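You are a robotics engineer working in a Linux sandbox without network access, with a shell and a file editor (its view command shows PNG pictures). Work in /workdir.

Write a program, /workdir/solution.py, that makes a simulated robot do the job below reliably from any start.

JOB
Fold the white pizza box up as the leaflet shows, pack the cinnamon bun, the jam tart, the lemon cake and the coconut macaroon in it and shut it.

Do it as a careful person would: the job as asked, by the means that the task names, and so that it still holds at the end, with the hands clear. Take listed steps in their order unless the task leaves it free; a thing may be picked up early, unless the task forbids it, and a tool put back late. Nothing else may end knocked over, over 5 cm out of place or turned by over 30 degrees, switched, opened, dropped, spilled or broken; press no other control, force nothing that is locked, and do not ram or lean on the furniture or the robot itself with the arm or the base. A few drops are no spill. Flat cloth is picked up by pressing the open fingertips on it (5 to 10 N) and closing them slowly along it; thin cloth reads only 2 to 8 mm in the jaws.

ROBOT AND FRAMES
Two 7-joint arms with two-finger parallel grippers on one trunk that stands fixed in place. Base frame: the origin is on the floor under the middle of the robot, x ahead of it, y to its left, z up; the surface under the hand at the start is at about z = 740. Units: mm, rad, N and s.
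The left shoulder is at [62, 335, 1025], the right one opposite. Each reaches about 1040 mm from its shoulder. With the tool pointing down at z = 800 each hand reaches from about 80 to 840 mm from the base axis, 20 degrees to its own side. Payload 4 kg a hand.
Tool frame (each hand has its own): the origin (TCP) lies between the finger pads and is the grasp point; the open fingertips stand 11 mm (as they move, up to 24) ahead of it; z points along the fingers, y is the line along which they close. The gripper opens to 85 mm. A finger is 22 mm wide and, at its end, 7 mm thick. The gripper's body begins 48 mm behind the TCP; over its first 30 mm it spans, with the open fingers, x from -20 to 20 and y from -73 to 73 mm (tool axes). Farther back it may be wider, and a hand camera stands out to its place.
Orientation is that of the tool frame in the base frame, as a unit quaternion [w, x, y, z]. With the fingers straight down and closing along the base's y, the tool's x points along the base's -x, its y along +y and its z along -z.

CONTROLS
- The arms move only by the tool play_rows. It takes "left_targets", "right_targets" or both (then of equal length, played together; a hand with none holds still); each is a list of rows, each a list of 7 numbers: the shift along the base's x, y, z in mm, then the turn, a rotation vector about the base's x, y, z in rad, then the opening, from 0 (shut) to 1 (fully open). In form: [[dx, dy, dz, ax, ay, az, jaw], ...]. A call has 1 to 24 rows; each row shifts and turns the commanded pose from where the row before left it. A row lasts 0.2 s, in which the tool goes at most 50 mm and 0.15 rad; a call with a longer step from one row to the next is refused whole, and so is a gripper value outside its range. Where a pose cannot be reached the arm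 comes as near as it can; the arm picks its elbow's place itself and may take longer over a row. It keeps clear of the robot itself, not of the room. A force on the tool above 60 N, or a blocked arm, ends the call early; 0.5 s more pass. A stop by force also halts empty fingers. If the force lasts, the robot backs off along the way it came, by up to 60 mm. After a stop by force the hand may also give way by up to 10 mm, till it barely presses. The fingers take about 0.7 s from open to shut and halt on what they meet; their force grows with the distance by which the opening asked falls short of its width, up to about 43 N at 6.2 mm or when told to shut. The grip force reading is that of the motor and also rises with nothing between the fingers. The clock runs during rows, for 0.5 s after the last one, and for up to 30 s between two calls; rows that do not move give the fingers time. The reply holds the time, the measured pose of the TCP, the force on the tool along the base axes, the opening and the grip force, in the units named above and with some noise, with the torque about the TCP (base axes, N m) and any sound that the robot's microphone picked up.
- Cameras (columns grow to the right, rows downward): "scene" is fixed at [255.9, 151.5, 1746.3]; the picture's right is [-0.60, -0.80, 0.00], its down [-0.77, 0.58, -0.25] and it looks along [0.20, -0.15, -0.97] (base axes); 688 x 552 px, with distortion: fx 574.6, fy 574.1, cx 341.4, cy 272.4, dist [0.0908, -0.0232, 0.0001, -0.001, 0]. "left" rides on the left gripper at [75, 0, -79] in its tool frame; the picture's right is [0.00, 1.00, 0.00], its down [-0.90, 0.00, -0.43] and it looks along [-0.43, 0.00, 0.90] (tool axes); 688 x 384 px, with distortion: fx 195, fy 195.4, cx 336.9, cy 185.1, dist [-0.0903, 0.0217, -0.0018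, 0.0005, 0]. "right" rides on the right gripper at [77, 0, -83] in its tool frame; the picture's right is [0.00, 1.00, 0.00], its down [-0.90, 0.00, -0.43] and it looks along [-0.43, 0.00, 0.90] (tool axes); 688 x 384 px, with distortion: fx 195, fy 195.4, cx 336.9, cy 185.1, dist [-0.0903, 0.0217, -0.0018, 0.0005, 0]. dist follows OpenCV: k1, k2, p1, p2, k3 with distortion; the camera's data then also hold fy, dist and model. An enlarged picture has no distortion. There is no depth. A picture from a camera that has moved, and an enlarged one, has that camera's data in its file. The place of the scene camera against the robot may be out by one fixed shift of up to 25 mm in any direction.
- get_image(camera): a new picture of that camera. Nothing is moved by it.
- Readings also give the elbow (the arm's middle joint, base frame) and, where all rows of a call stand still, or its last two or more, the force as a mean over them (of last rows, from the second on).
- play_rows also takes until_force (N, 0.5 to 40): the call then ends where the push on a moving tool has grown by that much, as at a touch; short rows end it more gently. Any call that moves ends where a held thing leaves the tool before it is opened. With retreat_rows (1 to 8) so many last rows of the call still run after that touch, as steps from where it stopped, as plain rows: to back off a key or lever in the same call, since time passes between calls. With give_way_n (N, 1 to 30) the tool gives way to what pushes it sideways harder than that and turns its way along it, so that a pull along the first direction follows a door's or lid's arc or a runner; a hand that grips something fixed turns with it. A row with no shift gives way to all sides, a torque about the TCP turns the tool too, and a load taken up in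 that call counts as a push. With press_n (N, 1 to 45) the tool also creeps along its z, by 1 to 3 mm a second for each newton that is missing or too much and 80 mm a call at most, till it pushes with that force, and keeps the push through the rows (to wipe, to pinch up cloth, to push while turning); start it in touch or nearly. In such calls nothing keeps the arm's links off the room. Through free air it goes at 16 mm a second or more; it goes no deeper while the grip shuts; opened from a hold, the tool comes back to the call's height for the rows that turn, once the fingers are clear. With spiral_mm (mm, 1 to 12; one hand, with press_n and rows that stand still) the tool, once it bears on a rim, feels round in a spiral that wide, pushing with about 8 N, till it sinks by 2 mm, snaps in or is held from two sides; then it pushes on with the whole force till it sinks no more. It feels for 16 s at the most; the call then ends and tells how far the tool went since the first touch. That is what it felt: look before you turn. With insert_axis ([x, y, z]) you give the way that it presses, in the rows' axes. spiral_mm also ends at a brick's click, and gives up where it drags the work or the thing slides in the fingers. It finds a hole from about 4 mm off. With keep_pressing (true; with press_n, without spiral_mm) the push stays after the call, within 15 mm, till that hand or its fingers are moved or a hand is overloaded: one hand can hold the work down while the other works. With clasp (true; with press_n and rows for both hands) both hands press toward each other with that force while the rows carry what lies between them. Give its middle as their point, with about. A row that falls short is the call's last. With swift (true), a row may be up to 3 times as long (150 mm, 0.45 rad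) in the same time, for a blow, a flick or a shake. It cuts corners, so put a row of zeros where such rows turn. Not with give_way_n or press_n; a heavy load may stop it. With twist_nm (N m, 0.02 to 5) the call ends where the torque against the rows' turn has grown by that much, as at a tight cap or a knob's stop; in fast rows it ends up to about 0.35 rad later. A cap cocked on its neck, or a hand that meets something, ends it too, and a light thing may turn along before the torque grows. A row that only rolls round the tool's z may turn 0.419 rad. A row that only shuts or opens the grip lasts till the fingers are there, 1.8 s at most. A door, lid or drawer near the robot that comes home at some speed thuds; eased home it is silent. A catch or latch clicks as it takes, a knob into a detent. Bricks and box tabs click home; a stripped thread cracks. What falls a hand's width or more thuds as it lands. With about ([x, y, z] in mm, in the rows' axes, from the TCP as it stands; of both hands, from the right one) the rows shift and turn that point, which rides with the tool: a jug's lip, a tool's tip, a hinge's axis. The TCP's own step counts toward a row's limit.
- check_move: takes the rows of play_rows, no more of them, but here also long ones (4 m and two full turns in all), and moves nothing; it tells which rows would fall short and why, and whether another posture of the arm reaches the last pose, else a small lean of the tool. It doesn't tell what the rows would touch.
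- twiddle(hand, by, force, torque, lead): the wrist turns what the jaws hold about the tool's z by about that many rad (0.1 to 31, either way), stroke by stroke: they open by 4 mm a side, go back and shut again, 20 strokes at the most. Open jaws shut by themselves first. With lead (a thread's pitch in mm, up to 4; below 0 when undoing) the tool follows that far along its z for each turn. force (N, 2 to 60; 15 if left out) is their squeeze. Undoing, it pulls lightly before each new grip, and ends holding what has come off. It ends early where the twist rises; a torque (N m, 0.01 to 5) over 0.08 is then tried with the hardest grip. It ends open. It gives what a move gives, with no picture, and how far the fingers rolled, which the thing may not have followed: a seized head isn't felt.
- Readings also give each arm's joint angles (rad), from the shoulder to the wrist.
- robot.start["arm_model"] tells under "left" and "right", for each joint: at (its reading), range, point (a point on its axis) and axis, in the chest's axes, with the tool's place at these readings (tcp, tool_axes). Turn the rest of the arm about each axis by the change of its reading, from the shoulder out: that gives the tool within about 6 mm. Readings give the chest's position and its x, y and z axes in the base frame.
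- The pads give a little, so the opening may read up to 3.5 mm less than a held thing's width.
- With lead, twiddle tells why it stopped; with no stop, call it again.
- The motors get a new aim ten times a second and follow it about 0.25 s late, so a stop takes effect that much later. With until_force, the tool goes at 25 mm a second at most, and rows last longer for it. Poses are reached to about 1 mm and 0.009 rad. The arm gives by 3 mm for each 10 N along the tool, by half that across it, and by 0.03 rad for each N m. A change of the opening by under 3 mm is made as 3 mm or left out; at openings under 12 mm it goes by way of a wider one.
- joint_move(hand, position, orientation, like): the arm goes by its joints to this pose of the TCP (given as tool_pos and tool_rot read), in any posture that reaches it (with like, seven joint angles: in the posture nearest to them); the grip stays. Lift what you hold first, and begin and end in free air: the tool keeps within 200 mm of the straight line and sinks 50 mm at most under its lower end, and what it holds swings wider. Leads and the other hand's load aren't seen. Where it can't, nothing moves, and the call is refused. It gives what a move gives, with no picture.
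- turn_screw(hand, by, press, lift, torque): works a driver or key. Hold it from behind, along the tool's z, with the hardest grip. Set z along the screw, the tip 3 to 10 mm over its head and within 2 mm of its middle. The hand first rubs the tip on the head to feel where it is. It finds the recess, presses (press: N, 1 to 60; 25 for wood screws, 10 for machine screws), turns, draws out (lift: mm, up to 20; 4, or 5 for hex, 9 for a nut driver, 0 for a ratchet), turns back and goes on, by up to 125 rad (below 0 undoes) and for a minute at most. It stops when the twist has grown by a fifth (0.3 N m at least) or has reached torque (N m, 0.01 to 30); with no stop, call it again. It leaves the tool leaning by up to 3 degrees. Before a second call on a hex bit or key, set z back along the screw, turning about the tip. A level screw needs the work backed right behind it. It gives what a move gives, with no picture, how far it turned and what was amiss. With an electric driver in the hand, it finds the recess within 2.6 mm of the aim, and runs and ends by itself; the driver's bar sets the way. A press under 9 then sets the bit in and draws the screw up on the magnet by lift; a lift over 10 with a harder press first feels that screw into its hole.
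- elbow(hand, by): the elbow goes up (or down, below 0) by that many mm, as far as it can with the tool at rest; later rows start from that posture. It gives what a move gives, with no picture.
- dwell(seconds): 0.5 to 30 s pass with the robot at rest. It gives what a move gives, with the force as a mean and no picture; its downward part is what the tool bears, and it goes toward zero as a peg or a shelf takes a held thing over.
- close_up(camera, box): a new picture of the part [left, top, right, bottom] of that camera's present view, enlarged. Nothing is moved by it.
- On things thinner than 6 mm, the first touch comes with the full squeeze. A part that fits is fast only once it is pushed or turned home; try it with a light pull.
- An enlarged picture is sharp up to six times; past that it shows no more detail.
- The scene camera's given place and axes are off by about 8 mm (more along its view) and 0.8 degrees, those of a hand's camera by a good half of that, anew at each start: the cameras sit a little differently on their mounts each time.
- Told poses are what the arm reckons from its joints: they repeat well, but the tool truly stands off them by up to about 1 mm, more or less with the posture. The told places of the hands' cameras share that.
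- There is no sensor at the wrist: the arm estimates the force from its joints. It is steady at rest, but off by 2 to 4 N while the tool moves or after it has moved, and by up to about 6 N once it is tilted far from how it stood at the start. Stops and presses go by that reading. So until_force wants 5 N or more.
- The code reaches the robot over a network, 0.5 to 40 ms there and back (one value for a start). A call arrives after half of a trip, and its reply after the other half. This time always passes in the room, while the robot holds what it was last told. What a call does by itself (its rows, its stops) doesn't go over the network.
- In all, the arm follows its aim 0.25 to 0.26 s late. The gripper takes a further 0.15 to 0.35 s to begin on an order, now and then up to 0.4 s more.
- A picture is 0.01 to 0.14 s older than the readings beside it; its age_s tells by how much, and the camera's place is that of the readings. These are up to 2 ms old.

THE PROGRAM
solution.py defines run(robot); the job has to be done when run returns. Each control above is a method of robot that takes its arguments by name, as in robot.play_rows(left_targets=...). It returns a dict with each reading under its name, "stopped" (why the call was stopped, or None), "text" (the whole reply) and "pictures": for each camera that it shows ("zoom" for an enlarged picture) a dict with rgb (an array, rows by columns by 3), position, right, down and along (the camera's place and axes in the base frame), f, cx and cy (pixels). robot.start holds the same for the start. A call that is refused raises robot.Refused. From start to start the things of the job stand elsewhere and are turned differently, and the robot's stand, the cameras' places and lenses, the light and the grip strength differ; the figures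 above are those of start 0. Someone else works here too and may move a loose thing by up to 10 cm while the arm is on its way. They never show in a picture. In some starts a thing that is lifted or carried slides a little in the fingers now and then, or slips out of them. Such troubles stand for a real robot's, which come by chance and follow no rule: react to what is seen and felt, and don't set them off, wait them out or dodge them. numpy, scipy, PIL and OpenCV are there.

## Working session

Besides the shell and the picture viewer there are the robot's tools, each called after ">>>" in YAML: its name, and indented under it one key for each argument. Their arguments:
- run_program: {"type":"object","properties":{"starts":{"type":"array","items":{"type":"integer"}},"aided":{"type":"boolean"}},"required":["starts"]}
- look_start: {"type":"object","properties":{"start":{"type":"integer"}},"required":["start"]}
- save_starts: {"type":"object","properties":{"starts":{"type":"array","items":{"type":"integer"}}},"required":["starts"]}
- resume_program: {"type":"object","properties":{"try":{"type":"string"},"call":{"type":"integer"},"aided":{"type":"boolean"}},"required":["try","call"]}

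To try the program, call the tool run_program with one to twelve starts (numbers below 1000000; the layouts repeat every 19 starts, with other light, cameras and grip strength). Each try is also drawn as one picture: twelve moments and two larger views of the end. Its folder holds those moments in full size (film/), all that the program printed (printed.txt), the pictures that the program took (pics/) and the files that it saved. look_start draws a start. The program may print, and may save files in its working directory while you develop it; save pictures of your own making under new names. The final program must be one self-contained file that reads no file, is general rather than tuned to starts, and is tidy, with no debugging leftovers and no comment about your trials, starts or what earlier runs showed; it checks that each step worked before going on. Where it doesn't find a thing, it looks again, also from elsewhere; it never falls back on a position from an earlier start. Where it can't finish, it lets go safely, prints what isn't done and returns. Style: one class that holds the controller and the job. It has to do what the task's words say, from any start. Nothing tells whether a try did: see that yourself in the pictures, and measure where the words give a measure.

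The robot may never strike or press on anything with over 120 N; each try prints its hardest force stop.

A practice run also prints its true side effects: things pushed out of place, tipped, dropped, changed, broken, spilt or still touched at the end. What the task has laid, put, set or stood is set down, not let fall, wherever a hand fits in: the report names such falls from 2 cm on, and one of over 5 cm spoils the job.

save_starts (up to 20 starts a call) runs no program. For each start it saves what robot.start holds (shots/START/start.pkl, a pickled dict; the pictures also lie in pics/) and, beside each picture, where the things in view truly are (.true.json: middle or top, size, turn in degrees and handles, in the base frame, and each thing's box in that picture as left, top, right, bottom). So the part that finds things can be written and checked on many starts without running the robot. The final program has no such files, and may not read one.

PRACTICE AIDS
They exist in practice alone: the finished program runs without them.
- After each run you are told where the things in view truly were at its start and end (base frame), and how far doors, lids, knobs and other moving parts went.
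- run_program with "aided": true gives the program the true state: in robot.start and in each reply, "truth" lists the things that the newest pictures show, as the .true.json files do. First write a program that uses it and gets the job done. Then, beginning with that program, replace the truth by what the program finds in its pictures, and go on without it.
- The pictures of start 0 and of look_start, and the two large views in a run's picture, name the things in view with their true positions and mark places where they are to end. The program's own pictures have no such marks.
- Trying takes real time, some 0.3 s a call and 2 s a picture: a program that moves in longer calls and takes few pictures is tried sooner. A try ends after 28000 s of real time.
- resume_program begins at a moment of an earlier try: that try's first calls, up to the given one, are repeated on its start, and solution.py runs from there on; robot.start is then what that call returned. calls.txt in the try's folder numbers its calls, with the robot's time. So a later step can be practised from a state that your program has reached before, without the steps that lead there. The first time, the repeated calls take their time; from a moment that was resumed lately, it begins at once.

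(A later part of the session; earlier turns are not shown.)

```bash
cd /workdir && cat src/p6_job.py | head -420
```

```text
    # ---------------------------------------------------------------- the leaflet's steps

    def side_needs(self, side):
        """The spaces (x, y, radius) that raising a side needs, and the spots that the hands' wrists have to reach."""
        spaces = [(side * 145, y, 20) for y in (-20, 30)] + [(-185, 5, 20)] * (side < 0)
        return spaces, [(self.aft, side * 140, 0)] * 3

    def tray_needs(self):
        spaces = [(x, y, 20) for x in (-115, 115) for y in (-115, 115)] + [(-150, y, 15) for y in (-140, -60, 60)]
        reaches = [(self.aft, -100, 125), (self.aft, 100, 125), (self.fore, -80, -125), (self.fore, 0, -45),
                   (self.fore, 0, -190)]
        return spaces + [(0, -205, 25), (-60, -185, 20), (60, -185, 20)], reaches

    def lid_needs(self):
        spaces = [(140, 200, 15), (-175, 200, 20), (-150, 260, 15), (0, 345, 25), (0, -120, 20), (80, -100, 20),
                  (-80, -100, 20), (-150, -60, 15), (-150, 60, 15)]
        return spaces, [(self.fore, 0, 20), (self.aft, 0, 330), (self.aft, 0, 82)] + [
            (self.aft, side * 128, 200) for side in (1, -1)] * 3

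    def stand_up(self, name, held_at, least, top):
        """Raises a side or a wing and overbends it till it rests at the angle least or more."""
        hand, y = self.aft, held_at + 35
        ears = [ear for ear, panel in PANELS.items() if panel.parent == name]
        for attempt in range(6):
            self.hold(self.fore, held_at)
            if self.angles[name] < 18:
                self.inspect(hand, y + 65, FAR)
                self.lift_edge(hand, name, y, 55)
            if self.angles[name] >= 18:
                self.bend(hand, name, y, top)
                self.angles.update({ear: min(self.angles[ear], -20.0) for ear in ears})
                self.inspect(hand, y + 50, BACK, name, *ears[-1:])
                self.angles.update({ear: self.angles[ears[-1]] for ear in ears})
                if self.angles[name] >= least - attempt:
                    return
                if self.angles[name] > 70:
                    top = min(top + (least + 3 - self.angles[name]) / 0.6, 168)
        raise JobFailed(f'a {name[0]} does not stay up')

    def fold_sides(self):
        """Raises the handier side, draws the box by it to a good place and raises the other one."""
        def trouble(side):
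            spot = self.origin + self.axes @ (side * 140, 0, 0)
            span = np.linalg.norm((spot - SHOULDER[self.aft])[:2])
            wound = abs(twist(self.aft, spot, self.axes @ down(BACK)))
            lack = max(self.lack(self.box[None], *space)[0] for space in self.side_needs(side)[0])
            return 4 * lack + abs(span - np.clip(span, 320, 620)) + 2 * max(wound - 150, 0)

        first = min((1, -1), key=trouble)
        self.stand_up(('side', first), -30, 86, 158)
        target = self.best_place([(1, *self.side_needs(-first)), (1, *self.tray_needs()), (0.1, *self.lid_needs())])
        if self.burden is not None:
            self.pull_free(first, target)
        self.slide_box(self.aft, (first * 76.5, 20), BACK, 0, target)
        self.stand_up(('side', -first), -30, 86, 158)

    def fold_ears(self):
        for kind, hand, holder, end, least, top in (('back ear', self.aft, self.fore, 1, 87, 171),
                                                    ('front ear', self.fore, self.aft, -1, 78, 157)):
            for name in ((kind, 1), (kind, -1)):
                for attempt in range(5):
                    self.hold(holder, -30 * end)
                    self.inspect(hand, 70 * end, 90 * end, name, ('side', name[1]))
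                    if self.angles[name] >= least - attempt:
                        break
                    self.turn_ear(hand, name, top + 4 * attempt)
                    self.angles[name] = least + 5
                else:
                    raise JobFailed(f'a {kind} does not stay turned in')

    def take_end(self, hand, name, holder, held_at):
        """Lifts the panel at one end of the blank far enough to pinch it, and pinches it."""
        for _ in range(4):
            self.hold(holder, held_at)
            self.inspect(hand, PANELS[name].hinge[1], FAR, *[name] * bool(self.angles[name]))
            if self.angles[name] < 17:
                self.lift_edge(hand, name, 0, 56)
            if self.angles[name] >= 17:
                (self.scoop if self.angles[name] < 48 else self.pinch_from_above)(hand, name)
                if self.holds(hand) and self.state[hand + '_opening'] < 2 * CARD:
                    return
                self.grip(hand, 36)
        raise JobFailed('an end of the blank cannot be lifted')

    def raise_front(self):
        hand = self.fore
        for _ in range(3):
            self.take_end(hand, 'inner', self.aft, 30)
            if self.haul(hand, *[self.end_pose(hand, 'inner', chain, max(30 - chain / 2, 0))
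                                 for chain in range(10, 101, 10)], step=10):
                self.log('hoist', [hand])
                self.wait(4)
                self.move(hand, *[self.pose(hand, (0, -82, 80), down(FAR), 70)] * 4,
                          self.pose(hand, (0, -90, 115), down(FAR), 70), step=15)
                self.angles.update(front=52.0, inner=12.0)
            self.inspect(hand, -120, FAR, 'front', 'inner', height=150)
            if self.angles['front'] > 12:
                return
        raise JobFailed('the front wall does not come up')

    def crease_inner(self):
        """Pushes the front wall upright and the inner wall over the ears, near the top so that both creases take."""
        def at(y, z, force=0):
            return self.pose(self.fore, (0, y, z), down(FAR), push=-force * UP)

        def over(angle):
            along, under = slope(FRONT, 90 + angle)
            point = (0, -88, 50.6) + 21 * along + CARD / 2 * under
            return self.pose(self.fore, point, down(FAR), push=-min(angle, 13) * under)

        for _ in range(3):
            outside = self.outline('front', 'inner')[:, 1].min() - 18
            sweep = [(-93 - 52 * c, max(53 * s - 2, 4))
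                     for c, s, _ in map(unit, np.linspace(min(self.angles['front'], 55), 55, 3))]
            self.move(self.fore, at(outside, 115), at(outside, sweep[0][1]), step=25)
            self.move(self.fore, *[at(y, z) for y, z in sweep + [(-95, 48)]], step=10)
            for part in ((0, 15, 30), (45, 60), (75, 85)):
                self.move(self.fore, *map(over, part), step=6)
                self.log('over', [self.fore])
            self.move(self.fore, at(-45, 55, 5), at(-43, 45, 5), at(-46, 38, 6), step=6)
            self.log('down', [self.fore])
            self.wait(5)
            self.move(self.fore, at(-46, 58), at(-70, 80), at(-100, 90), at(-130, 110), step=15)
            self.angles.update(front=52.0, top=47.0, inner=25.0)
            self.inspect(self.fore, -120, FAR, 'front', 'inner')
            if self.angles['front'] + self.angles['top'] + self.angles['inner'] > 95:
                return
        raise JobFailed('the inner wall does not take its crease')

    def roll_inner(self):
        """With one finger against the front wall, hooks the inner wall down with the other and squeezes."""
        hand = self.fore

        def at(y, z, lean, opening):
            axes = down(FAR, lean, FRONT)
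            return self.pose(hand, (0, y, z), axes, opening, (0, -np.sign(axes[1, 1]) * opening / 2, 0))

        self.move(hand, *[at(-185, 100, 0, 85)] * 3, at(-150, 60, 55, 85), at(-135, 36, 55, 85), step=30)
        self.move(hand, at(-107, 35, 55, 85), at(-95, 42, 55, 85), at(-82, 44, 55, 85), step=8)
        self.move(hand, *[at(-82, 44, 55, opening) for opening in (77, 69, 61, 53, 46, 46)])
        self.log('hook', [hand])
        path = []
        for dip, height in ((-30, 44), (-15, 41), (0, 38), (15, 35), (30, 32), (45, 32), (55, 29), (63, 26)):
            c, s, _ = unit(dip)
            y, z = 2.7 + 36 * c + 1.5 * s, 57 - 36 * s + 1.5 * c - height
            path.append(at(-82, height - 2, max(0, azimuth_of((y, z))), np.hypot(y, z)))
        for part in (path[:3], path[3:6], path[6:]):
            self.move(hand, *part, step=3, swing=4.5)
            self.log('roll', [hand])
        self.move(hand, at(-83, 12, 0, 20), step=4)
        self.log('deep', [hand])
        for y, opening in ((-83, 16), (-83, 12), (-82, 8)):
            self.move(hand, *[at(y, 12, 0, opening)] * 3)
        self.log('squeezed', [hand])

    def press_tabs(self):
        """Keeps the double wall squeezed and presses on its top till the tabs click into their slots."""
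        self.move(self.fore, *[self.pose(self.fore, (0, -78, 12), down(FAR), 22)] * 3)
        self.move(self.fore, self.pose(self.fore, (-45, -78.4, 13), down(FAR), 22), step=10)
        self.grip(self.fore, 6)
        self.log('cage', [self.fore])
        if self.state[self.fore + '_opening'] < 14:
            self.let_go()
            axes = down(BACK, 35, BACK)

            def at(y, z, force=0):
                return self.pose(self.aft, (45, y, z), axes, push=-force * UP)

            self.move(self.aft, at(-20, 80), at(-84, 70), step=15)
            self.clicks = 0
            for force in (15, 25, 32, 39, 44):
                latched = self.clicks > 0
                self.move(self.aft, at(-84, 58, force), step=3)
                self.log('press')
                if latched:
                    break
            self.wait(3)
            self.move(self.aft, at(-84, 60), at(-84, 70), at(20, 90), step=15)
            self.move(self.aft, self.pose(self.aft, (0, 200, 150), down(BACK)))
        self.grip(self.fore, 50)

    def fold_front(self):
        """Rolls the front wall over the ears and latches it, then draws the box to a good place for the lid."""
        self.raise_front()
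        self.crease_inner()
        for _ in range(3):
            self.hold(self.aft, 30)
            self.roll_inner()
            self.press_tabs()
            sprung = dict(self.angles, front=54.0, top=55.0, inner=50.0)
            latched = dict(self.angles, front=89.5, top=93.0, inner=86.0)
            latched.update({(kind, side): 90.0 for kind in ('side', 'front ear') for side in (1, -1)})
            self.inspect(self.fore, -60, FAR, 'front', states=(latched, sprung))
            if self.angles['front'] > 74:
                self.angles.update(latched)
                self.slide_box(self.fore, (0, -78.4), FAR, 5, self.best_place([(1, *self.lid_needs())]))
                return
        raise JobFailed('the tabs do not go into their slots')

    def hoist_lid(self, up, back_down):
        """Takes the lid by its flap and swings it up and down again, through pairs of lid angle and lean."""
        hand = self.aft
        for _ in range(3):
            self.take_end(hand, 'flap', self.fore, 168)
            self.angles['flap'] = max(self.angles['flap'], 60.0)
            self.hold(self.fore, -20)
            if self.haul(hand, *[self.end_pose(hand, 'flap', *pair) for pair in up], step=20):
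                self.log('hoist')
                self.wait(3)
                if self.haul(hand, *[self.end_pose(hand, 'flap', *pair) for pair in back_down], step=20):
                    return
            self.grip(hand, 40)
            self.inspect(hand, 330, FAR, 'back', 'flap', height=280)
        raise JobFailed('the lid keeps slipping out of the fingers')

    def fold_back(self):
        """Creases the back wall by standing the lid up, lays the lid down again and creases its flap."""
        hand = self.aft
        for _ in range(2):
            self.hoist_lid([(chain, max(30 - chain, 0)) for chain in range(5, 91, 5)],
                           [(chain, 0) for chain in range(85, -1, -5)])
            self.move(hand, self.end_pose(hand, 'flap', 0, -20), step=5)
            self.log('flap')
            self.wait(4)
            self.move(hand, *[self.end_pose(hand, 'flap', 0, 20)] * 2)
            self.angles['flap'] = 70.0
            self.hold(self.fore, 168)
            self.grip(hand, 30)
            self.move(hand, self.pose(hand, (0, 310, 75), down(FAR, 20, BACK), 30), step=20)
            self.angles['flap'] = 62.0
            self.inspect(hand, 280, FAR, 'flap')
            if self.angles['flap'] > 48:
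                return
        raise JobFailed('the flap does not take its crease')

    def lid_pose(self, back, lid, radius):
        """Shut fingers behind the lid, so far from its hinge, with the back wall and the lid at these angles."""
        along, under = slope(BACK, back + lid)
        point = (0, 81.6, CARD / 2) + 49 * slope(BACK, back)[0] + radius * along + under * (0, 9, 3)
        return self.pose(self.aft, point, down(FAR, 20, BACK))

    def fold_lid(self):
        """Folds the wings, raises the lid again and creases its hinge."""
        hand, axes = self.aft, down(FAR, 20, BACK)
        for side in (1, -1):
            self.stand_up(('wing', side), 168, 89, 158)
        for top in (60, 75, 85):
            self.hoist_lid(*[[(chain, max(20 - 0.8 * chain, -30)) for chain in chains]
                             for chains in (range(5, top + 1, 5), range(top, 24, -5))])
            self.grip(hand, 50)
            self.angles['back'] = 12.0
            self.inspect(hand, 280, FAR, 'back', height=210)
            if self.outline('lid')[:, 2].max() < 24:
                continue
            self.move(hand, self.pose(hand, (0, 330, 170), axes), self.pose(hand, (0, 315, 16), axes))
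            self.move(hand, *[self.pose(hand, (0, 85, -25) + 202 * slope(BACK, back)[0], axes)
                              for back in (12, 20, 30, 40, 50, 60)],
                      *[self.lid_pose(back, lid, 140) for back, lid in ((70, 0), (80, 0), (90, 0), (90, 25))], step=20)
            self.log('creased', [hand])
            self.wait(5)
            self.move(hand, *[self.lid_pose(back, 0, 140) for back in (90, 75, 60, 45, 35)],
                      self.pose(hand, (0, 300, 130), axes), self.pose(hand, (0, 300, 220), axes), step=20)
            self.angles.update(back=44.0, lid=8.0)
            self.inspect(hand, 230, FAR, 'back', 'lid', height=250)
            if self.angles['back'] > 25:
                self.let_go()
                self.retire(hand)
                return
        raise JobFailed('the lid does not stay up')

    # ---------------------------------------------------------------- packing

    def way_to(self, point, axes, opening):
        """The left hand's way to a point, over the box's walls and round its raised lid."""
        start = self.tip('left')
        start[2] = max(start[2], 74)
        stops = [start, point]
        line = np.linspace(start, point, 20)
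        if np.any((abs(line[:, 0]) < 150) & (abs(line[:, 1] - 190) < 90) & (line[:, 2] < 225)):
            outer = max(start[0], point[0], key=abs)
            x = outer if abs(outer) > 165 else -165
            stops[1:1] = [(x, *start[1:]), (x, *point[1:])]
        return [self.risen('left', 74)] + [self.pose('left', stop, axes, opening) for stop in stops[1:]]

    def look_down_on(self, place, height, camera, opening):
        """A view from the left camera straight above a place of the base frame."""
        x, y, _ = self.local(place) - 75 * unit(camera)
        self.move('left', *self.way_to((x, y, height), down(camera), opening))
        return self.picture('left')

    def pinpoint(self, pastry, place):
        """Looks closely at the place where a pastry seems to be. Returns its exact place, or None."""
        for _ in range(3):
            near_box = np.abs(self.local(place)[:2]).max() < 90
            view = self.look_down_on(place, 80, FAR if near_box else self.camera_for(pastry), pastry.width + 12)
            middle = self.project(view, place).clip((110, 80), np.array(view['rgb'].shape[1::-1]) - (110, 80))
            view = self.picture('left', [int(edge) for edge in (*middle - (110, 80), *middle + (110, 80))])
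            guess, (place, score) = place, self.spot_pastry(view, pastry, place, 35)
            self.seen(pastry, place, score, 'close')
            if score < 0.62:
                return None
            if np.linalg.norm(place - guess) < 14:
                break
        return place

    def find_pastry(self, pastry, near):
        """Looks for a pastry from above a likely place, then from elsewhere."""
        shun = []
        for x, y in (near[:2] + (30, 0), (540, 240), (680, 200), self.box[:2] + (30, 0), (420, 200), (560, 60),
                     near[:2], self.box[:2] - (60, 0)):
            middle = np.array([x, y, TABLE])
            view = self.look_down_on(middle, 235, FAR, 85)
            for other in PASTRIES[PASTRIES.index(pastry) + 1:]:
                place, score = self.spot_pastry(view, other, middle, 260)
                if score > 0.62:
                    self.pastries[other] = place
            place, score = self.spot_pastry(view, pastry, middle, 260, shun)
            self.seen(pastry, place, score, 'wide')
            if score > 0.54:
                exact = self.pinpoint(pastry, place)
                if exact is not None:
                    return exact
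                shun = shun[-2:] + [place]
        raise JobFailed(f'the {pastry.name} is not to be seen')

    @staticmethod
    def camera_for(pastry):
        """The camera's azimuth with which the jaws lie along the box's diagonal at a pastry's place."""
        return 225 if np.prod(pastry.place) > 0 else 135

    def grip_axes(self, pastry, spot):
        """The tool axes with which the open fingers best clear the box and the other pastries."""
        others = [self.local(place)[:2] for other, place in self.pastries.items() if other != pastry]
        half = pastry.width / 2 + 6

        def clearance(camera):
            across, along = unit(camera)[:2], unit(camera + 90)[:2]
            tips, knuckles = (np.array([spot[:2] + x * across + side * y * along for x in (-10, 0, 10)
                                        for side in (1, -1) for y in (half, half + thickness)])
                              for thickness in (14, 26))
            beyond = np.abs(knuckles).max(1) - 78
            gaps = [np.min(beyond if np.abs(spot[:2]).max() > 78 else -beyond) - 3]
            gaps += [np.linalg.norm(tips - other, axis=1).min() - 25 for other in others]
            return sum(min(gap, 6) for gap in gaps) - 0.01 * abs(camera - self.camera_for(pastry))

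        return down(max(range(90, 271, 15), key=clearance))

    def pick(self, pastry, place):
        """Feels down to what a pastry stands on and takes it gently. Tells whether it is in the fingers."""
        hand, spot = 'left', self.local(place)
        axes, wide, tight = self.grip_axes(pastry, spot), pastry.width + 12, pastry.width - 6

        def at(z, opening):
            return self.pose(hand, (*spot[:2], z), axes, opening)

        self.move(hand, at(80, wide), at(58, wide), step=25)
        now, score = self.spot_pastry(self.picture(hand), pastry, place, 110)
        self.seen(pastry, now, score, 'hover')
        if score > 0.62 and np.linalg.norm(now - place) > 14:
            return False
        self.move(hand, at(-4, wide), step=4, until_force=6)
        ground = self.tip(hand)[2]
        self.log('touch', [hand])
        if ground > 16:
            return False
        self.move(hand, at(ground + 4, wide), *[at(max(ground, 0) + 2, tight)] * 4)
        self.log('grip ' + pastry.name, [hand])
        return self.holds(hand) and self.haul(hand, at(ground + 16, tight), step=5)

    def set_down(self, pastry):
        """Carries the held pastry to its place in the box. Tells whether it got there in the fingers."""
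        hand, axes, tight = 'left', down(self.camera_for(pastry)), self.aim['left'].opening

        def at(z, opening):
            return self.pose(hand, (*pastry.place, z), axes, opening)

        if not self.haul(hand, *self.way_to((*pastry.place, 74), axes, tight), step=25, swing=6):
            return False
        self.settle([self.picture(hand)])
        if not self.haul(hand, at(70, tight), at(24, tight), step=10, until_force=10):
            return False
        self.haul(hand, at(4, tight), step=2.5, until_force=5)
        self.log('placed', [hand])
        arrived, low = self.holds(hand), self.tip(hand)[2]
        self.move(hand, *[at(low + 1, pastry.width + 5)] * 4)
        self.move(hand, at(74, pastry.width + 5), step=15)
        return arrived

    def put_back(self, place):
        """Sets what the left hand still holds down where it came from."""
        hand, spot = 'left', self.local(place)
        axes, opening = down(FAR), self.aim[hand].opening
        self.haul(hand, *self.way_to((*spot[:2], 74), axes, opening), step=25)
        self.move(hand, self.pose(hand, (*spot[:2], 1), axes, opening), step=4, until_force=6)
        self.grip(hand, opening + 16)

    def pack(self, pastry, near):
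        """Puts one pastry in its place. Returns where it was found."""
        to_come = np.array([other.place for other in PASTRIES[PASTRIES.index(pastry) + 1:]]).reshape(-1, 2)
        found, now = [], None
        for _ in range(6):
            found.append(self.find_pastry(pastry, near) if now is None else now)
            arrived = self.pick(pastry, found[-1]) and self.set_down(pastry)
            if not arrived and self.holds('left'):
                self.put_back(found[-1])
            near, now = self.measured('left').place, None
            if arrived:
                meant = self.origin + self.axes @ (*pastry.place, 22)
                now = self.pinpoint(pastry, meant)
                self.pastries[pastry] = meant if now is None else now
                spot = self.local(self.pastries[pastry])[:2]
                if np.abs(spot).max() < 40 and np.all(np.linalg.norm(to_come - spot, axis=1) > 49):
                    return found[0]
        raise JobFailed(f'the {pastry.name} does not get into its place')

    def pack_all(self):
        self.retire('right')
        near = np.array([510.0, 240.0])
        for pastry in PASTRIES:
            near = self.pack(pastry, near)
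```

```bash
cd /workdir && sed -n '420,510p' src/p6_job.py; cat src/p4_look.py; cat dev/aid.py dev/e1.py dev/mk.sh dev/lg.py dev/t11.py
```

```text
            near = self.pack(pastry, near)

    # ---------------------------------------------------------------- shutting

    def close_lid(self, tuck):
        """One hand swings the lid over and presses it home while the other tucks the flap in, so deep."""
        fore, aft = self.fore, self.aft

        def finger(y, z, lean):
            return self.pose(fore, (0, y, z), down(FRONT, lean, FRONT), pad=(-11, 0, 0))

        def astride(gap, lean=None, opening=None):
            along, under = slope(FRONT, gap)
            point = (0, 81.6, 50.5) + 70 * along - CARD / 2 * under
            _, y, z = point - (0, 84, 27)
            axes = down(FAR, azimuth_of((-y, z)) if lean is None else lean, BACK)
            opening = min(85, np.hypot(y, z)) if opening is None else opening
            return self.pose(aft, point, axes, opening, (0, -np.sign(axes[1, 1]) * opening / 2, 0))

        self.move(fore, finger(-105, 90, 35), finger(-105, 38, 35), finger(-83, 38, 35), step=25)
        self.move(aft, *[self.pose(aft, (0, 300, z), down(FAR, 20, BACK)) for z in (230, 110)])
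        self.move(aft, *[self.lid_pose(*stage) for stage in (
            (35, 0, 140), (45, 5, 135), (55, 8, 125), (70, 5, 120), (80, 5, 120), (90, 5, 120), (90, 15, 115))],
            step=20)
        if self.move(aft, *[self.lid_pose(90, *stage) for stage in ((30, 100), (45, 85), (66, 72))], until_force=20):
            self.log('push')
            self.move(aft, *[astride(24, 20, opening) for opening in np.linspace(0, 85, 12)], astride(24), step=10)
            self.move(fore, finger(-110, 38, 35), finger(-112, 72, 8), step=15)
            self.move(fore, finger(-95, 70, 8), finger(-82, 63, 8), finger(tuck - 82, 57, 8), step=5)
            self.log('tuck')
            entered = self.move(aft, astride(18), astride(11), step=4, until_force=20)
            self.log('in')
            self.move(fore, finger(-100, 60, 8), finger(-150, 90, 8), step=15)
            if entered:
                self.move(aft, astride(5), astride(0), step=4, until_force=20)
                self.log('down', [aft])
                self.wait(6)
        here = self.aim[aft]
        self.move(aft, *[here._replace(place=here.place + self.axes @ away)
                         for away in ((0, 10, 5), (0, 60, 80), (0, 160, 150))], step=12)
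        self.retire(aft)

    def shut(self):
        self.retire(self.aft)
        self.inspect(self.fore, -60, FAR, 'back')
        for tuck in (15, 19, 17):
            self.close_lid(tuck)
            states = [dict(self.angles, back=back, lid=lid, flap=flap)
                      for back, lid, flap in ((88.0, 92.0, 88.0), (85.0, 75.0, 70.0), (55.0, 50.0, 64.0))]
            self.wait(10)
            self.inspect(self.fore, -110, FAR, 'lid', 'back', height=170, states=states)
            if abs(self.angles['back'] + self.angles['lid'] - 180) < 5:
                self.retire(self.fore)
                self.log('end', [])
                return
        raise JobFailed('the lid does not stay shut')

    # ---------------------------------------------------------------- the job

    def back_out(self):
        """Lets go of everything and lifts both hands."""
        self.let_go()
        for hand in SHOULDER:
            if self.holds(hand):
                self.grip(hand, min(self.state[hand + '_opening'] + 25, 85))
        self.play({hand: [self.risen(hand, 240)] for hand in SHOULDER}, step=20)

    def work(self):
        steps = {'find the blank': self.survey, 'raise the sides': self.fold_sides, 'turn the ears in': self.fold_ears,
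                 'latch the front wall': self.fold_front, 'crease the back wall and the flap': self.fold_back,
                 'fold the wings and raise the lid': self.fold_lid, 'pack the pastries': self.pack_all,
                 'shut the box': self.shut}
        for number, step in enumerate(steps.values()):
            try:
                step()
            except (JobFailed, self.robot.Refused) as trouble:
                self.back_out()
                print(f'Stopped: {trouble}. Not done: {", ".join(list(steps)[number:])}.')
                return
        print('The box is folded, packed and shut.')


def run(robot):
    BoxPacker(robot).work()

    def calibrate(self):
        """Looks at the flat blank from many sides with both cameras and fits their mounts to it."""
        views = []
        for hand, end, y in ((self.aft, 1, 270), (self.fore, -1, -130)):
            self.retire(*set(SHOULDER) - {hand})
            for point, camera in (((0, 30 * end, 150), 90 * end), ((0, y, 170), 135 * end), ((0, y, 60), FAR),
                                  ((0, y + 60 * end, 80), -90 * end), ((0, y / 2, 150), FAR)):
                self.move(hand, self.pose(hand, point, down(camera)))
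                views.append(self.picture(hand))
        self.fit(views, mounts=True, spans=(20, 14, 10, 6, 4, 3, 3))
        return views

    def survey(self):
        """Finds the blank, calibrates both hand cameras on it and maps the free table."""
        for hand in sorted(SHOULDER, key=lambda each: self.aim[each].place[1] * SHOULDER[each][1]):
            self.swing_to(hand, lookout(hand))
        for ahead in (0, 70, -70):
            self.mount = {hand: np.zeros(6) for hand in SHOULDER}
            wide = []
            for outward in (0, 70):
                self.play({hand: [lookout(hand, ahead, 0, outward)] * 3 for hand in SHOULDER})
                wide += [self.picture(hand) for hand in SHOULDER]
            self.search(wide, (250, -450), (730, 350), np.arange(0, 360, 2.5))
            self.fit(wide, mounts=True)
            if max(self.agreement(view).sum() for view in wide) < 60:
                continue
            self.fore, self.aft = ('left', 'right') if abs(wrapped(self.box[2])) > 90 else ('right', 'left')
            close = self.calibrate()
            shares = [self.share([view]) for view in close]
            self.log(f'survey {[round(100 * share) for share in shares]}', [])
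            if min(shares) > 0.5:
                self.chart(wide + close)
                card = level_grid(self.box[:2] - 50, self.box[:2] + 50, 4, CARD)
                self.white = np.median(tints(np.vstack([
                    sample(view['rgb'], self.project(view, card))[self.in_sight(view, card)]
                    for view in close if view['hand'] == 'left'])), 0)
                return
        raise JobFailed('the flat box is not to be seen')

    def share(self, views):
        """The share of the box's edges that the views show where they should."""
        found = np.concatenate([self.agreement(view) for view in views])
        return found.sum() / max(len(found), 40)

    def merit(self, views):
        return sum(np.sum(self.agreement(view) - 0.4) for view in views)

    def scan(self, views, name):
        """Sets a crease to the angle that fits the views best."""
        expected = self.angles[name]
        merits = {}
        for angle in np.arange(-50 if 'ear' in name[0] else 0, 116, 1.0 if name in ('back', 'lid') else 2.0):
            self.angles[name] = angle
            merits[angle] = self.merit(views) - 0.06 * abs(angle - expected)
        self.angles[name] = max(merits, key=merits.get)

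    def settle(self, views, creases=(), states=()):
        """Fits the box to the views, in each likely state, from where it was and from wherever else it may be."""
        box, angles = self.box, self.angles
        fits = []
        for state in states or [angles]:
            self.angles = state
            self.search(views, box[:2] - 128, box[:2] + 132, box[2] + np.arange(-36, 37, 3))
            moved = np.linalg.norm((self.box - box) * (1, 1, 3)) > 6
            for doubt, start in [(0, box)] + [(8, self.box)] * int(moved):
                self.box, self.angles = start, dict(state)
                self.fit(views, creases, spans=(7, 4))
                for name in creases:
                    self.scan(views, name)
                self.fit(views, creases, spans=(4, 3))
                fits.append((self.merit(views) - doubt, self.box, self.angles))
        _, self.box, self.angles = max(fits, key=lambda fit: fit[0])
        if self.share(views) > 0.45:
            return True
        self.box, self.angles = box, angles
        return False

    def look(self, hand, *creases, states=()):
        """Measures anew where the box is and how the named creases stand, if need be from higher up."""
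        away = 50 if hand == self.aft else -50
        for shift in ((0, 0), (70, away), (-140, 0), None):
            if self.settle([self.picture(each) for each in SHOULDER if each in (hand, self.holder)], creases, states):
                return
            if shift:
                self.move(hand, self.risen(hand, 240), self.pose(hand, (*self.tip(hand)[:2] + shift, 240), down(FAR)))
        raise JobFailed('the box is not to be seen')

    def inspect(self, hand, y, camera, *creases, height=130, states=()):
        """Looks at the box from above its middle line."""
        self.move(hand, self.risen(hand, height - 40), self.pose(hand, (0, y, height), down(camera)))
        self.look(hand, *creases, states=states)

    def spot_pastry(self, view, pastry, middle, reach, shun=()):
        """The likeliest place of a pastry within reach of a middle, and how much it looks like it there."""
        grid = level_grid(middle[:2] - reach - 36, middle[:2] + reach + 36, 1.0, 22)
        rgb = sample(view['rgb'], self.project(view, grid))
        tint = cv2.GaussianBlur(tints(rgb), (0, 0), 1.5) - self.white
        rise = np.gradient(tint, axis=0) + 1j * np.gradient(tint, axis=1)
        rise *= self.in_sight(view, grid)[..., None] / np.sqrt(np.sum(abs(rise) ** 2, -1, keepdims=True) + 0.008 ** 2)
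        around = np.add.outer(np.arange(-36, 37), 1j * np.arange(-36, 37))[..., None]
        radius = abs(around)

        def mean(image, weight, factor=1):
            return fftconvolve(image, factor * weight / weight.sum(), 'same').real

        rim = mean(rise, np.exp(-((radius - pastry.radius) / 1.5) ** 2), np.exp(-1j * np.angle(around)))
        off_tint = np.linalg.norm(mean(np.minimum(tint, 0.7), (radius > 8) & (radius < 18)) - pastry.tint, axis=-1)
        score = np.linalg.norm(rim, axis=-1) - 3 * np.maximum(off_tint - pastry.leeway, 0)
        if pastry.specks and view['f'] > 2 * (view['position'][2] - TABLE):
            xx, xy, yy = (ndimage.gaussian_filter(np.log(rgb[..., 2] + 12), 1.1, order)
                          for order in ((2, 0), (1, 1), (0, 2)))
            specks = ndimage.maximum_filter((xx + yy) / 2 - np.hypot((xx - yy) / 2, xy), 7)
            specks = np.clip(specks / 0.008 - 0.7, 0, 1)[..., None]
            score += (mean(specks, radius < 23) - mean(specks, (radius > 25) & (radius < 33)))[..., 0]
        for place in shun:
            score[np.linalg.norm(grid - place, axis=-1) < 25] = 0
        score, grid = score[36:-36, 36:-36], grid[36:-36, 36:-36]
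        return grid[np.unravel_index(score.argmax(), score.shape)], score.max()


# ================= dev aid
import pickle, time, traceback
np.set_printoptions(precision=1,suppress=True,linewidth=200)
TN={'front':'front wall','top':'wall top','inner':'inner wall','back':'back wall','lid':'lid','flap':'lid flap'}
SH={'front':'FW','top':'WT','inner':'IW','back':'BW','lid':'LID','flap':'FL'}
for sd,w in((1,'right'),(-1,'left')):
    for k,n,h in(('side','side','S'),('front ear','front ear','FE'),('back ear','back ear','BE'),('wing','lid wing','W')):
        TN[k,sd]=w+' '+n; SH[k,sd]='nf'[sd<0]+h
class Aid(BoxPacker):
    def __init__(s,robot):
        s.n=0; s.T={}; s.f=open('log.txt','w'); s.t0=time.time(); s.pre={}; s.k=0
        if 'left_tool_pos' not in robot.start: robot.start.update(robot.dwell(seconds=.5))
        super().__init__(robot); s.note(robot.start)
    def note(s,r):
        if not(s.n and r.get('pictures') and s.pictured): s.fresh=set()
        s.pictured=bool(r.get('pictures'))
        for t in r.get('truth',[]): s.T[t['name']]=t; s.fresh.add(t['name'])
    def call(s,name,**k):
        s.n+=1
        try: r=super().call(name,**k)
        except Exception as e: s.say('   !! refused',name,str(e)[:200]); raise
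        s.note(r)
        ex=[l for l in r['text'].split('\n') if not l.startswith(('left_','right_','chest','time_s','stops so far')) and 'of its own' not in l and 'joints allow' not in l and l!='taken']
        if ex: s.say('   !',s.n,name,[f.name for f in traceback.extract_stack()[-6:-1] if f.name not in('play','move','wrap')],str(ex)[:260])
        return r
    def say(s,*a): print(*a,file=s.f,flush=True)
    def tname(s,k): return 'white pizza box '+TN[k if s.fore=='left' or isinstance(k,str) else (k[0],-k[1])]
    def tang(s,fresh=False): return {k:s.T[s.tname(k)]['now'] for k in TN if s.tname(k) in (s.fresh if fresh else s.T)}
    def tbox(s):
        b=s.T['white pizza box']; A={**s.angles,**s.tang()}; F=folded(A); m=1 if s.fore=='left' else -1
        P=[(0,0)];Q=[b['centre'][:2]]
        for k in s.tang(True):
            R,t=F[k]; pn=PANELS[k]
            if k in('front','back',('side',1),('side',-1),'lid','flap','top','inner') and (pn.parent=='floor' or pn.parent in s.tang(True)):
                P.append((R@[*pn.hinge,1.5]+t)[:2]*[m,1]); Q.append(s.T[s.tname(k)]['pivot'][:2])
        P=np.array(P)@[1,1j];Q=np.array(Q)@[1,1j]
        z=((Q-Q.mean())*np.conj(P-P.mean())).sum()+3300*np.exp(1j*np.radians(b['yaw'])); z/=abs(z); c=Q.mean()-z*P.mean()
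        return np.array([c.real,c.imag,np.degrees(np.angle(z))%360])
    def log(s,m,hs=None):
        o=f"{s.n} {m} "
        for h in (SHOULDER if hs is None else hs):
            o+=f"{h[0]}{s.tip(h)} P{s.push(h).round().astype(int)}"+(f" w{s.state[h+'_opening']:.1f}/{s.state[h+'_finger_force']:.1f} " if s.state[h+'_opening']>.2 else ' ')
        if 'white pizza box' in s.T:
            b=s.tbox(); A=s.tang(True); d=s.axes.T@[*(b-s.box)[:2],0]; tl=s.T['white pizza box']['tilt']
            o+=f"box({d[0]:.1f},{d[1]:.1f},{wrapped(b[2]-s.box[2]):.1f}{f' tilt{tl}' if tl else ''}) "
            ch={k:v for k,v in A.items() if abs(v-s.pre.get(k,0))>1.4}; s.pre.update(ch)
            o+=' '.join(f'{SH[k]}{v:.0f}' for k,v in ch.items())
        s.say(o)
    def view_of(s,hand,pic,tools):
        s.k+=1; tag='/'.join(f.name for f in traceback.extract_stack()[-8:-2] if f.name not in('run','stages','<listcomp>','<module>','wrap'))
        d={k:v for k,v in pic.items() if k!='rgb'}; d['png']=cv2.imencode('.png',pic['rgb'])[1]
        d.update(hand=hand,tag=tag,n=s.n,fore=s.fore,tools={h:tuple(v) for h,v in tools.items()},box=None if s.box is None else s.box.copy(),angles=dict(s.angles),mount={h:v.copy() for h,v in s.mount.items()})
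        if 'white pizza box' in s.T: d.update(tbox=s.tbox(),tang=s.tang(),fresh=list(s.tang(True)),T={k:v for k,v in s.T.items() if not k.startswith('white pizza box ')})
        d['self']=s.snapshot(('room',))
        pickle.dump(d,open(f'r_{s.n:03d}_{hand[0]}.pkl','wb'))
        return dict(super().view_of(hand,pic,tools),n=s.n)
    def settle(s,views,creases=(),states=()):
        t=time.process_time(); b0=s.box; pickle.dump(([v['n'] for v in views],creases,states),open(f'q_{s.n:03d}.pkl','wb'))
        ok=super().settle(views,creases,states); who=[f.name for f in traceback.extract_stack()[-5:-1] if f.name not in('look','inspect')][-1]
        o=f"{s.n} see {who} {'' if ok else 'NOT-OK '}{s.share(views):.2f} mv{np.linalg.norm((s.box-b0)[:2]):.0f} "+' '.join(f'{SH[k]}={s.angles[k]:.0f}' for k in creases)
        if 'white pizza box' in s.T:
            b=s.tbox(); d=s.axes.T@[*(s.box-b)[:2],0]; dy=wrapped(s.box[2]-b[2]); A=s.tang(True)
            if 'top' in A and 'inner' in A: A['inner']+=A['top']-s.angles['top']; A['top']=s.angles['top']
            o+=f" err({d[0]:.1f},{d[1]:.1f},{dy:.1f}) "+' '.join(f'{SH[k]}{s.angles[k]-v:+.0f}' for k,v in A.items() if abs(s.angles[k]-v)>(1.5 if k in creases else 4))
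            bad=np.linalg.norm(d)>4 or abs(dy)>1.5 or any(abs(s.angles[k]-A[k])>7 for k in creases if k in A) or not ok
            if bad: o+=' BAD'
            if bad and s.cheat and 'white pizza box' in s.fresh:
                s.box=s.box+(b-s.box)*[1,1,0]-[0,0,dy]; s.angles=dict(s.angles); s.angles.update(A); ok=True
        s.say(o); return ok
    cheat=False
    def seen(s,p,place,score,how):
        s.say(f"{s.n} {how} {p.name} {score:.2f} {s.local(place)[:2]}"+(f" err{s.axes.T[:2]@(place-s.T[p.name]['centre'])}" if p.name in s.fresh else ''))
    def snapshot(s,skip=()):
        d={k:v for k,v in s.__dict__.items() if k not in('robot','f','state','t0')+skip}
        d['aim']={h:tuple(a) for h,a in s.aim.items()}; d['pastries']={p.name:v for p,v in s.pastries.items()}; return d
    def adopt(s,d):
        s.__dict__.update(d); s.aim={h:Pose(*v) for h,v in s.aim.items()}; s.pastries={p:s.pastries[p.name] for p in PASTRIES if p.name in s.pastries}
    def restore(s,run,n):
        import glob
        s.adopt(pickle.load(open(sorted(f for f in glob.glob(f'/workdir/runs/{run}/s_*.pkl') if 'survey' not in f)[0],'rb')))
        s.adopt(pickle.load(open(glob.glob(f'/workdir/runs/{run}/r_{n:03d}_*.pkl')[0],'rb'))['self'])
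    def stages(s,names,res=None):
        import glob
        if s.state['time_s']>0.01 and res:
            s.adopt(pickle.load(open(glob.glob(f'/workdir/runs/{res}/s_{names[0]}.pkl')[0],'rb')))
        try:
            for n in names:
                pickle.dump(s.snapshot(),open(f's_{n}.pkl','wb'))
                s.say(f'== {n} call {s.n} t {s.state["time_s"]}'); getattr(s,n)()
        except Exception as e:
            s.say('FAILED',repr(e) if isinstance(e,JobFailed) else traceback.format_exc())
        s.say('real',round(time.time()-s.t0),'sim',s.state['time_s'])
class Truth(Aid):
    cheat=True
ALL=['survey','fold_sides','fold_ears','fold_front','fold_back','fold_lid','pack_all','shut']
def run(robot):
    Truth(robot).stages(ALL)
#!/bin/bash
cd /workdir; cat src/p[0-6]*.py > dev/sol.py; cat dev/sol.py dev/aid.py dev/e1.py > solution.py; python3 dev/mock.py
import sys,glob,re
a=sys.argv[1:]; runs=sorted(glob.glob('/workdir/runs/*')); n=runs[-1].split('/')[-1][:3]
if a and a[0].startswith('@'): n=a.pop(0)[1:]
pat=a[0] if a else '.'
for d in glob.glob(f'/workdir/runs/{n}'+('' if 'start' in n else '*')):
    print('#####',d.split('/')[-1]); on=len(a)<2
    for l in open(d+'/log.txt'):
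        if l.startswith('==') and len(a)>1: on=bool(re.search(a[1],l))
        if on and re.search(pat,l): print(re.sub(r'\[ +','[',re.sub(' +',' ',l.rstrip())).replace('. ',' ').replace(' ]',']'))
from t1 import *
import sol
src=open('sol.py').read().replace("        if (things & covered).sum() > 2:","        self.dbg=(things,covered,seen&~plain)\n        if (things & covered).sum() > 2:"); G={}; exec(src,G)
ims=[];lab=[]
for run in sys.argv[1:]:
    R=load(run); R=[r for r in R if 'survey' in r['tag'] or r['tag']=='cal']; s=fake(R[-1]); s.box=R[-1]['tbox'].copy(); W=[V(r) for r in R]; s.fit(W[4:],mounts=True,spans=(20,14,10,6,4,3,3)); s.burden=None
    G['BoxPacker'].chart(s,W); th,cv,raw=s.dbg
    im=np.dstack([np.clip(np.where(s.room>0,100+s.room,0),0,255)]*3); im[th]=(200,0,0); im[cv&~th]=(0,0,200); im[cv&th]=(255,255,0)
    tg=s.best_place([(1, *s.side_needs(-1)), (1, *s.tray_needs()), (0.1, *s.lid_needs())])
    print(run,(th&cv).sum(),(raw&cv).sum(),s.burden,None if s.burden is None else s.local(s.burden),s.box,tg)
    if s.burden is not None: i,j=((s.burden[:2]-CHART_LOW)/4).astype(int); im[i-2:i+3,j-2:j+3]=(0,255,0)
    s.box=tg; P=s.edges({'position':1e4*UP})[0]; ij=((P[:,:2]-CHART_LOW)/4).astype(int); im[ij[:,0],ij[:,1]]=(0,255,255)
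    ims.append(im[::-1,::-1]); lab.append(run)
tile(ims,3,W=630,labels=lab)
```

```bash
cd /workdir && cat src/p3_eye.py
```

```text
    # ---------------------------------------------------------------- cameras

    def picture(self, hand, part=None):
        """A view from the hand's camera once the arm has come to rest, or a close-up of a part of it."""
        time.sleep(0.3)
        if part:
            picture = self.call('close_up', camera=hand, box=part)['pictures']['zoom']
        else:
            picture = self.call('get_image', camera=hand)['pictures'][hand]
        return self.view_of(hand, picture, {each: self.measured(each) for each in SHOULDER})

    @staticmethod
    def view_of(hand, picture, tools):
        """A picture with what is needed to measure in it; balls stand for the hands that hide things."""
        balls = []
        for each, (place, axes, opening) in tools.items():
            half, tip = opening / 2, tip_length(opening)
            finger = ((half + 4, 6, 14), (half + 8, 26, 16), (half + 17, 49, 20), (half / 2 + 12, 70, 24),
                      (half / 2 + 38, 70, 22), (52, 89, 20))
            own = [(0, side * y, tip - back, radius) for y, back, radius in finger for side in (1, -1)]
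            if each != hand:
                own += [(0, 0, z, 54) for z in range(-90, -340, -40)] + [(80, 0, -100, 32)]
            balls += [(place + axes @ ball[:3], ball[3]) for ball in own]
        rgb = cv2.GaussianBlur(picture['rgb'].astype(np.float32), (0, 0), 0.7)
        frame = np.column_stack([picture[axis] for axis in ('right', 'down', 'along')])
        return {'dist': np.zeros(5), 'fy': picture['f'], **picture,
                'hand': hand, 'tool': tools[hand][1], 'balls': balls, 'rgb': rgb, 'frame': frame}

    def camera(self, view):
        """Place and axes of a view's camera, corrected for how it sits on its mount."""
        shift, spin = self.mount[view['hand']].reshape(2, 3) @ view['tool'].T
        return view['position'] + shift, turn(spin) @ view['frame']

    def project(self, view, points):
        place, frame = self.camera(view)
        seen = (points - place) @ frame
        depth = np.maximum(seen[..., 2], 0.3 * np.linalg.norm(seen, axis=-1))
        x, y = seen[..., 0] / depth, seen[..., 1] / depth
        k1, k2, p1, p2, k3 = view['dist']
        r2 = x * x + y * y
        scale = 1 + r2 * (k1 + r2 * (k2 + r2 * k3))
        return np.stack([view['cx'] + view['f'] * (x * scale + 2 * p1 * x * y + p2 * (r2 + 2 * x * x)),
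                         view['cy'] + view['fy'] * (y * scale + 2 * p2 * x * y + p1 * (r2 + 2 * y * y))], -1)

    def in_sight(self, view, points):
        """Which points lie in the picture and are hidden by neither hand."""
        place, frame = self.camera(view)
        pixels = self.project(view, points)
        distance = np.linalg.norm(points - place, axis=-1)
        ray = (points - place) / distance[..., None]
        shown = (ray @ frame[:, 2] > 0.35) & (pixels > 4).all(-1)
        shown &= (pixels < np.array(view['rgb'].shape[1::-1]) - 5).all(-1)
        for middle, radius in view['balls']:
            along = ray @ (middle - place)
            shown &= (along < 0) | (along > distance) | (np.sum((middle - place) ** 2) - along ** 2 > radius ** 2)
        return shown

    def panel_places(self):
        """Rotations and shifts that take the panels from the flat blank to the base frame."""
        rotations, shifts = map(np.array, zip(*folded(self.angles).values()))
        return self.axes @ rotations, self.origin + shifts @ self.axes.T

    def outline(self, *names):
        """The corners of panels, in the box frame."""
        places = folded(self.angles)
        return np.array([places[name][0] @ (x, y, CARD / 2) + places[name][1]
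                         for name in names for x, y in PANELS[name].outline])

    def edges(self, view):
        """The edge spots on the faces turned to the camera, their outward directions and normals, and which show."""
        rotations, shifts = self.panel_places()
        own = rotations[EDGE_PANEL]
        points = np.einsum('nij,nj->ni', own, EDGE_PLACE) + shifts[EDGE_PANEL]
        outs, normals = np.einsum('nij,nj->ni', own, EDGE_OUT), own[:, :, 2]
        faces = np.sign(np.sum(normals * (view['position'] - points), 1))
        bent = np.sum(normals * rotations[EDGE_MATE, :, 2], 1) < 0.8
        plain = (EDGE_MATE == EDGE_PANEL) | bent & ~(EDGE_CREASE & (faces > 0))
        return points + CARD / 2 * faces[:, None] * normals, outs, normals, plain

    def edges_shown(self, view):
        """The edge spots that a view should show, and how."""
        points, outs, normals, plain = self.edges(view)
        eye = self.camera(view)[0]
        numbers = np.flatnonzero(self.in_sight(view, points) & plain)
        for number, (panel, rotation, shift) in enumerate(zip(PANELS.values(), *self.panel_places())):
            start = (points[numbers] - shift) @ rotation - UP * CARD / 2
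            end = (eye - shift) @ rotation - UP * CARD / 2
            part = start[:, 2] / (start[:, 2] - end[2] + 1e-9)
            crossing = inside(panel.outline, start + (end - start) * part[:, None])
            numbers = numbers[~(crossing & (part > 0) & (part < 1) & (EDGE_PANEL[numbers] != number))]
        points, outs, normals = points[numbers], outs[numbers], normals[numbers]
        pixels = self.project(view, points)
        along = self.project(view, points + np.cross(normals, outs)) - pixels
        across = along[:, ::-1] * [1, -1] / (np.linalg.norm(along, axis=1, keepdims=True) + 1e-9)
        across *= np.sign(np.sum((self.project(view, points + outs) - pixels) * across, 1, keepdims=True))
        sight = eye - points
        cut = ~EDGE_CREASE[numbers]
        fluted = cut & (view['f'] * CARD * np.sum(outs * sight, 1) > 1.2 * np.sum(sight ** 2, 1))
        return Edges(numbers, pixels, along, across, fluted, fluted | cut & (normals[:, 2] > 0.95))

    @staticmethod
    def steps(view, edges, span):
        """Offsets across each edge, and by what share of its brightness the picture changes at each."""
        offsets = np.arange(-span - 1, span + 1.1, 0.5)
        line = edges.pixels[:, None] + offsets[:, None] * edges.across[:, None]
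        along = edges.along * np.where(edges.fluted, 2, 0.7)[:, None]
        beside = np.array([sample(view['rgb'], line + aside * along[:, None]) for aside in range(-3, 4)])
        profile = np.where(edges.fluted[:, None], np.sort(beside[..., 2], 0)[:2].mean(0), beside[..., 0].mean(0))
        light = ndimage.maximum_filter1d(profile, 9, axis=1)[:, 2:-2]
        fall = (profile[:, :-4] - profile[:, 4:]) / (light + 20)
        return offsets[2:-2], np.where(edges.darkens[:, None], fall, abs(fall))

    def match(self, view, span):
        """Looks for each shown edge spot within span pixels: the spots, their offsets and their weights."""
        edges = self.edges_shown(view)
        if not len(edges.numbers):
            return edges, np.zeros(0), np.zeros(0)
        offsets, fall = self.steps(view, edges, span)
        best = np.argmax(fall * (1 - 0.5 * (offsets / span) ** 2), 1).clip(1, len(offsets) - 2)
        around = (best[:, None] + np.arange(-3, 4)).clip(0, len(offsets) - 1)
        peak = np.take_along_axis(fall, around, 1)
        share = np.maximum(peak - 0.6 * peak.max(1, keepdims=True), 1e-9)
        offset = np.sum(share * offsets[around], 1) / share.sum(1)
        return edges, offset, np.clip(peak[:, 3] / 0.05 - 0.8, 0, 1) * (abs(offset) < span - 0.6)

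    def agreement(self, view):
        """For each edge spot that a view should show, how well it does, from 0 to 1."""
        _, offset, weight = self.match(view, 3)
        return weight * np.clip(2.2 - abs(offset), 0, 1)

    def fit(self, views, loose=(), mounts=False, spans=(10, 6, 4, 3)):
        """Fits the box's place, its bent or loose creases and maybe the camera mounts to the edges in the views."""
        hands = list(SHOULDER) if mounts else []
        creases = [name for name, angle in self.angles.items() if abs(angle) > 3 or name in loose]
        first = np.concatenate([self.box, [self.angles[name] for name in creases], *[self.mount[h] for h in hands]])
        leeway = np.array([3, 3, 1] + [3 if name in loose else 0.4 for name in creases]
                          + ([4] * 3 + [0.6] * 3) * len(hands))

        def take(values):
            self.box = values[:3].copy()
            self.angles.update(zip(creases, values[3:]))
            self.mount.update(zip(hands, values[3 + len(creases):].reshape(-1, 6).copy()))

        def misses(values):
            take(values)
            return np.concatenate([
                np.sum((self.project(view, self.edges(view)[0][edges.numbers]) - edges.pixels) * edges.across, 1)
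                - offset for view, (edges, offset, _) in zip(views, matches)])

        values = first.copy()
        for span in spans:
            matches = [self.match(view, span) for view in views]
            weight = np.concatenate([match[2] for match in matches])
            miss = misses(values)
            slopes = np.column_stack([(misses(values + nudge) - miss) / 1e-4 for nudge in 1e-4 * np.eye(len(values))])
            weight *= abs(slopes).max(1, initial=0) < 100
            change = np.zeros(len(values))
            for width in np.geomspace(span, 1.0, 8):
                trust = weight / (1 + ((miss + slopes @ change) / width) ** 2) ** 2
                change = np.linalg.solve((slopes.T * trust) @ slopes + np.diag(leeway ** -2.0),
                                         (first - values) / leeway ** 2 - (slopes.T * trust) @ miss)
            values = values + change
            take(values)

    def search(self, views, low, high, yaws):
        """Sets the box where, between two corners of the table, the views show the most of its level edges."""
        self.box = np.zeros(3)
        points, outs, normals, plain = self.edges({'position': 1e4 * UP})
        along = np.cross(outs, normals)
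        level = (abs(along[:, 2]) < 0.2) & plain
        level &= EDGE_CREASE | (np.arange(len(level)) % 2 == 0)
        ground, rim = (level & (abs(points[:, 2] - TABLE - height) < 5) for height in (CARD, 50))
        layers = []
        for height, power, chosen, ways in ((CARD, 1, ground & ~EDGE_CREASE & (normals[:, 2] > 0.95), -outs),
                                            (CARD, 2, ground & EDGE_CREASE, np.cross(along, UP)),
                                            (50, 2, rim, np.cross(along, UP))):
            if chosen.any():
                field = self.edge_field(views, level_grid(np.subtract(low, 340), np.add(high, 340), 2, height), power)
                layers.append((field, power, points[chosen, :2] @ (1, 1j), ways[chosen, :2] @ (1, 1j)))
        rows, columns = (np.subtract(high, low) // 4).astype(int)
        best = -np.inf
        for yaw in yaws:
            spin = np.exp(1j * np.radians(yaw))
            score = np.zeros((rows, columns), np.complex64)
            for field, power, spots, ways in layers:
                for cell, way in zip((spots * spin / 4 + 85.5 + 85.5j).tolist(), (ways * spin).conj().tolist()):
                    i, j = int(cell.real), int(cell.imag)
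                    score += way ** power * field[i:i + rows, j:j + columns]
            if score.real.max() > best:
                best = score.real.max()
                self.box = np.array([*(low + 4.0 * np.array(np.unravel_index(score.real.argmax(), score.shape))), yaw])

    def edge_field(self, views, grid, power):
        """Where the views show edges on a level grid: the way to the brighter side, as a complex number's power."""
        field, count = 0, 0
        for view in views:
            shown = self.in_sight(view, grid[::2, ::2])
            shade = cv2.GaussianBlur(np.log(sample(view['rgb'], self.project(view, grid))[..., 0] + 20), (0, 0), 1)
            rise = np.gradient(shade, axis=0) + 1j * np.gradient(shade, axis=1)
            rise = np.exp(1j * power * np.angle(rise)) * np.clip(abs(rise) / 0.04 - 0.6, 0, 1)
            rise = cv2.GaussianBlur(np.dstack([rise.real, rise.imag]), (0, 0), 1.5)[::2, ::2] @ (1, 1j)
            field, count = field + rise * shown, count + shown
        return (field / np.maximum(count, 1)).astype(np.complex64)

    def chart(self, views):
        """Maps how far each spot of the table is from its edge and from other things, and what lies on the blank."""
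        grid = level_grid(CHART_LOW, CHART_HIGH, CHART_PITCH, 0)
        covered = np.any([inside(panel.outline, (grid - self.origin) @ self.axes) for panel in PANELS.values()], 0)
        bare, seen, plain = np.zeros((3, *covered.shape), bool)
        for view in views:
            ray = view['position'] - grid
            shown = self.in_sight(view, grid) & (ray[..., 2] > 0.45 * np.linalg.norm(ray, axis=-1))
            card = shown & ndimage.binary_erosion(covered, iterations=3)
            if card.sum() > 100:
                colour = np.log(sample(cv2.GaussianBlur(view['rgb'], (0, 0), 1.2), self.project(view, grid)) + 5)
                red, green, blue = np.moveaxis(colour - np.median(colour[card], 0), -1, 0)
                bare |= shown & (2 * green - red - blue > 0.09) & (green - red > 0.01) & (green > -1.2)
                plain |= shown & (red > -1.6) & (np.hypot(red - green, green - blue) < 0.4)
                seen |= shown & (red > -1.6)
        bare = ndimage.binary_closing(ndimage.binary_opening(bare, iterations=2), iterations=2)
        labels = ndimage.label(bare)[0]
        around = ndimage.binary_dilation(covered, iterations=4)
        bare = np.isin(labels, np.flatnonzero(np.bincount(labels[around & bare]) > 40))
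        table = np.zeros(bare.shape, np.uint8)
        cv2.fillConvexPoly(table, cv2.convexHull(np.argwhere(bare)[:, ::-1].astype(np.int32)), 1)
        free = ndimage.binary_closing(bare | covered, iterations=3) & (table > 0)
        things = ndimage.binary_opening(seen & ~plain & (table > 0), iterations=2)
        if (things & covered).sum() > 2:
            distance = CHART_PITCH * ndimage.distance_transform_edt(~(things & covered))
            free &= distance > 35
            distance[ndimage.binary_dilation(around, iterations=2) | ~ndimage.binary_erosion(things, iterations=4)] += 1e3
            self.burden = grid[np.unravel_index(distance.argmin(), distance.shape)]
        self.room = CHART_PITCH * (ndimage.distance_transform_edt(free) - ndimage.distance_transform_edt(~free))
```

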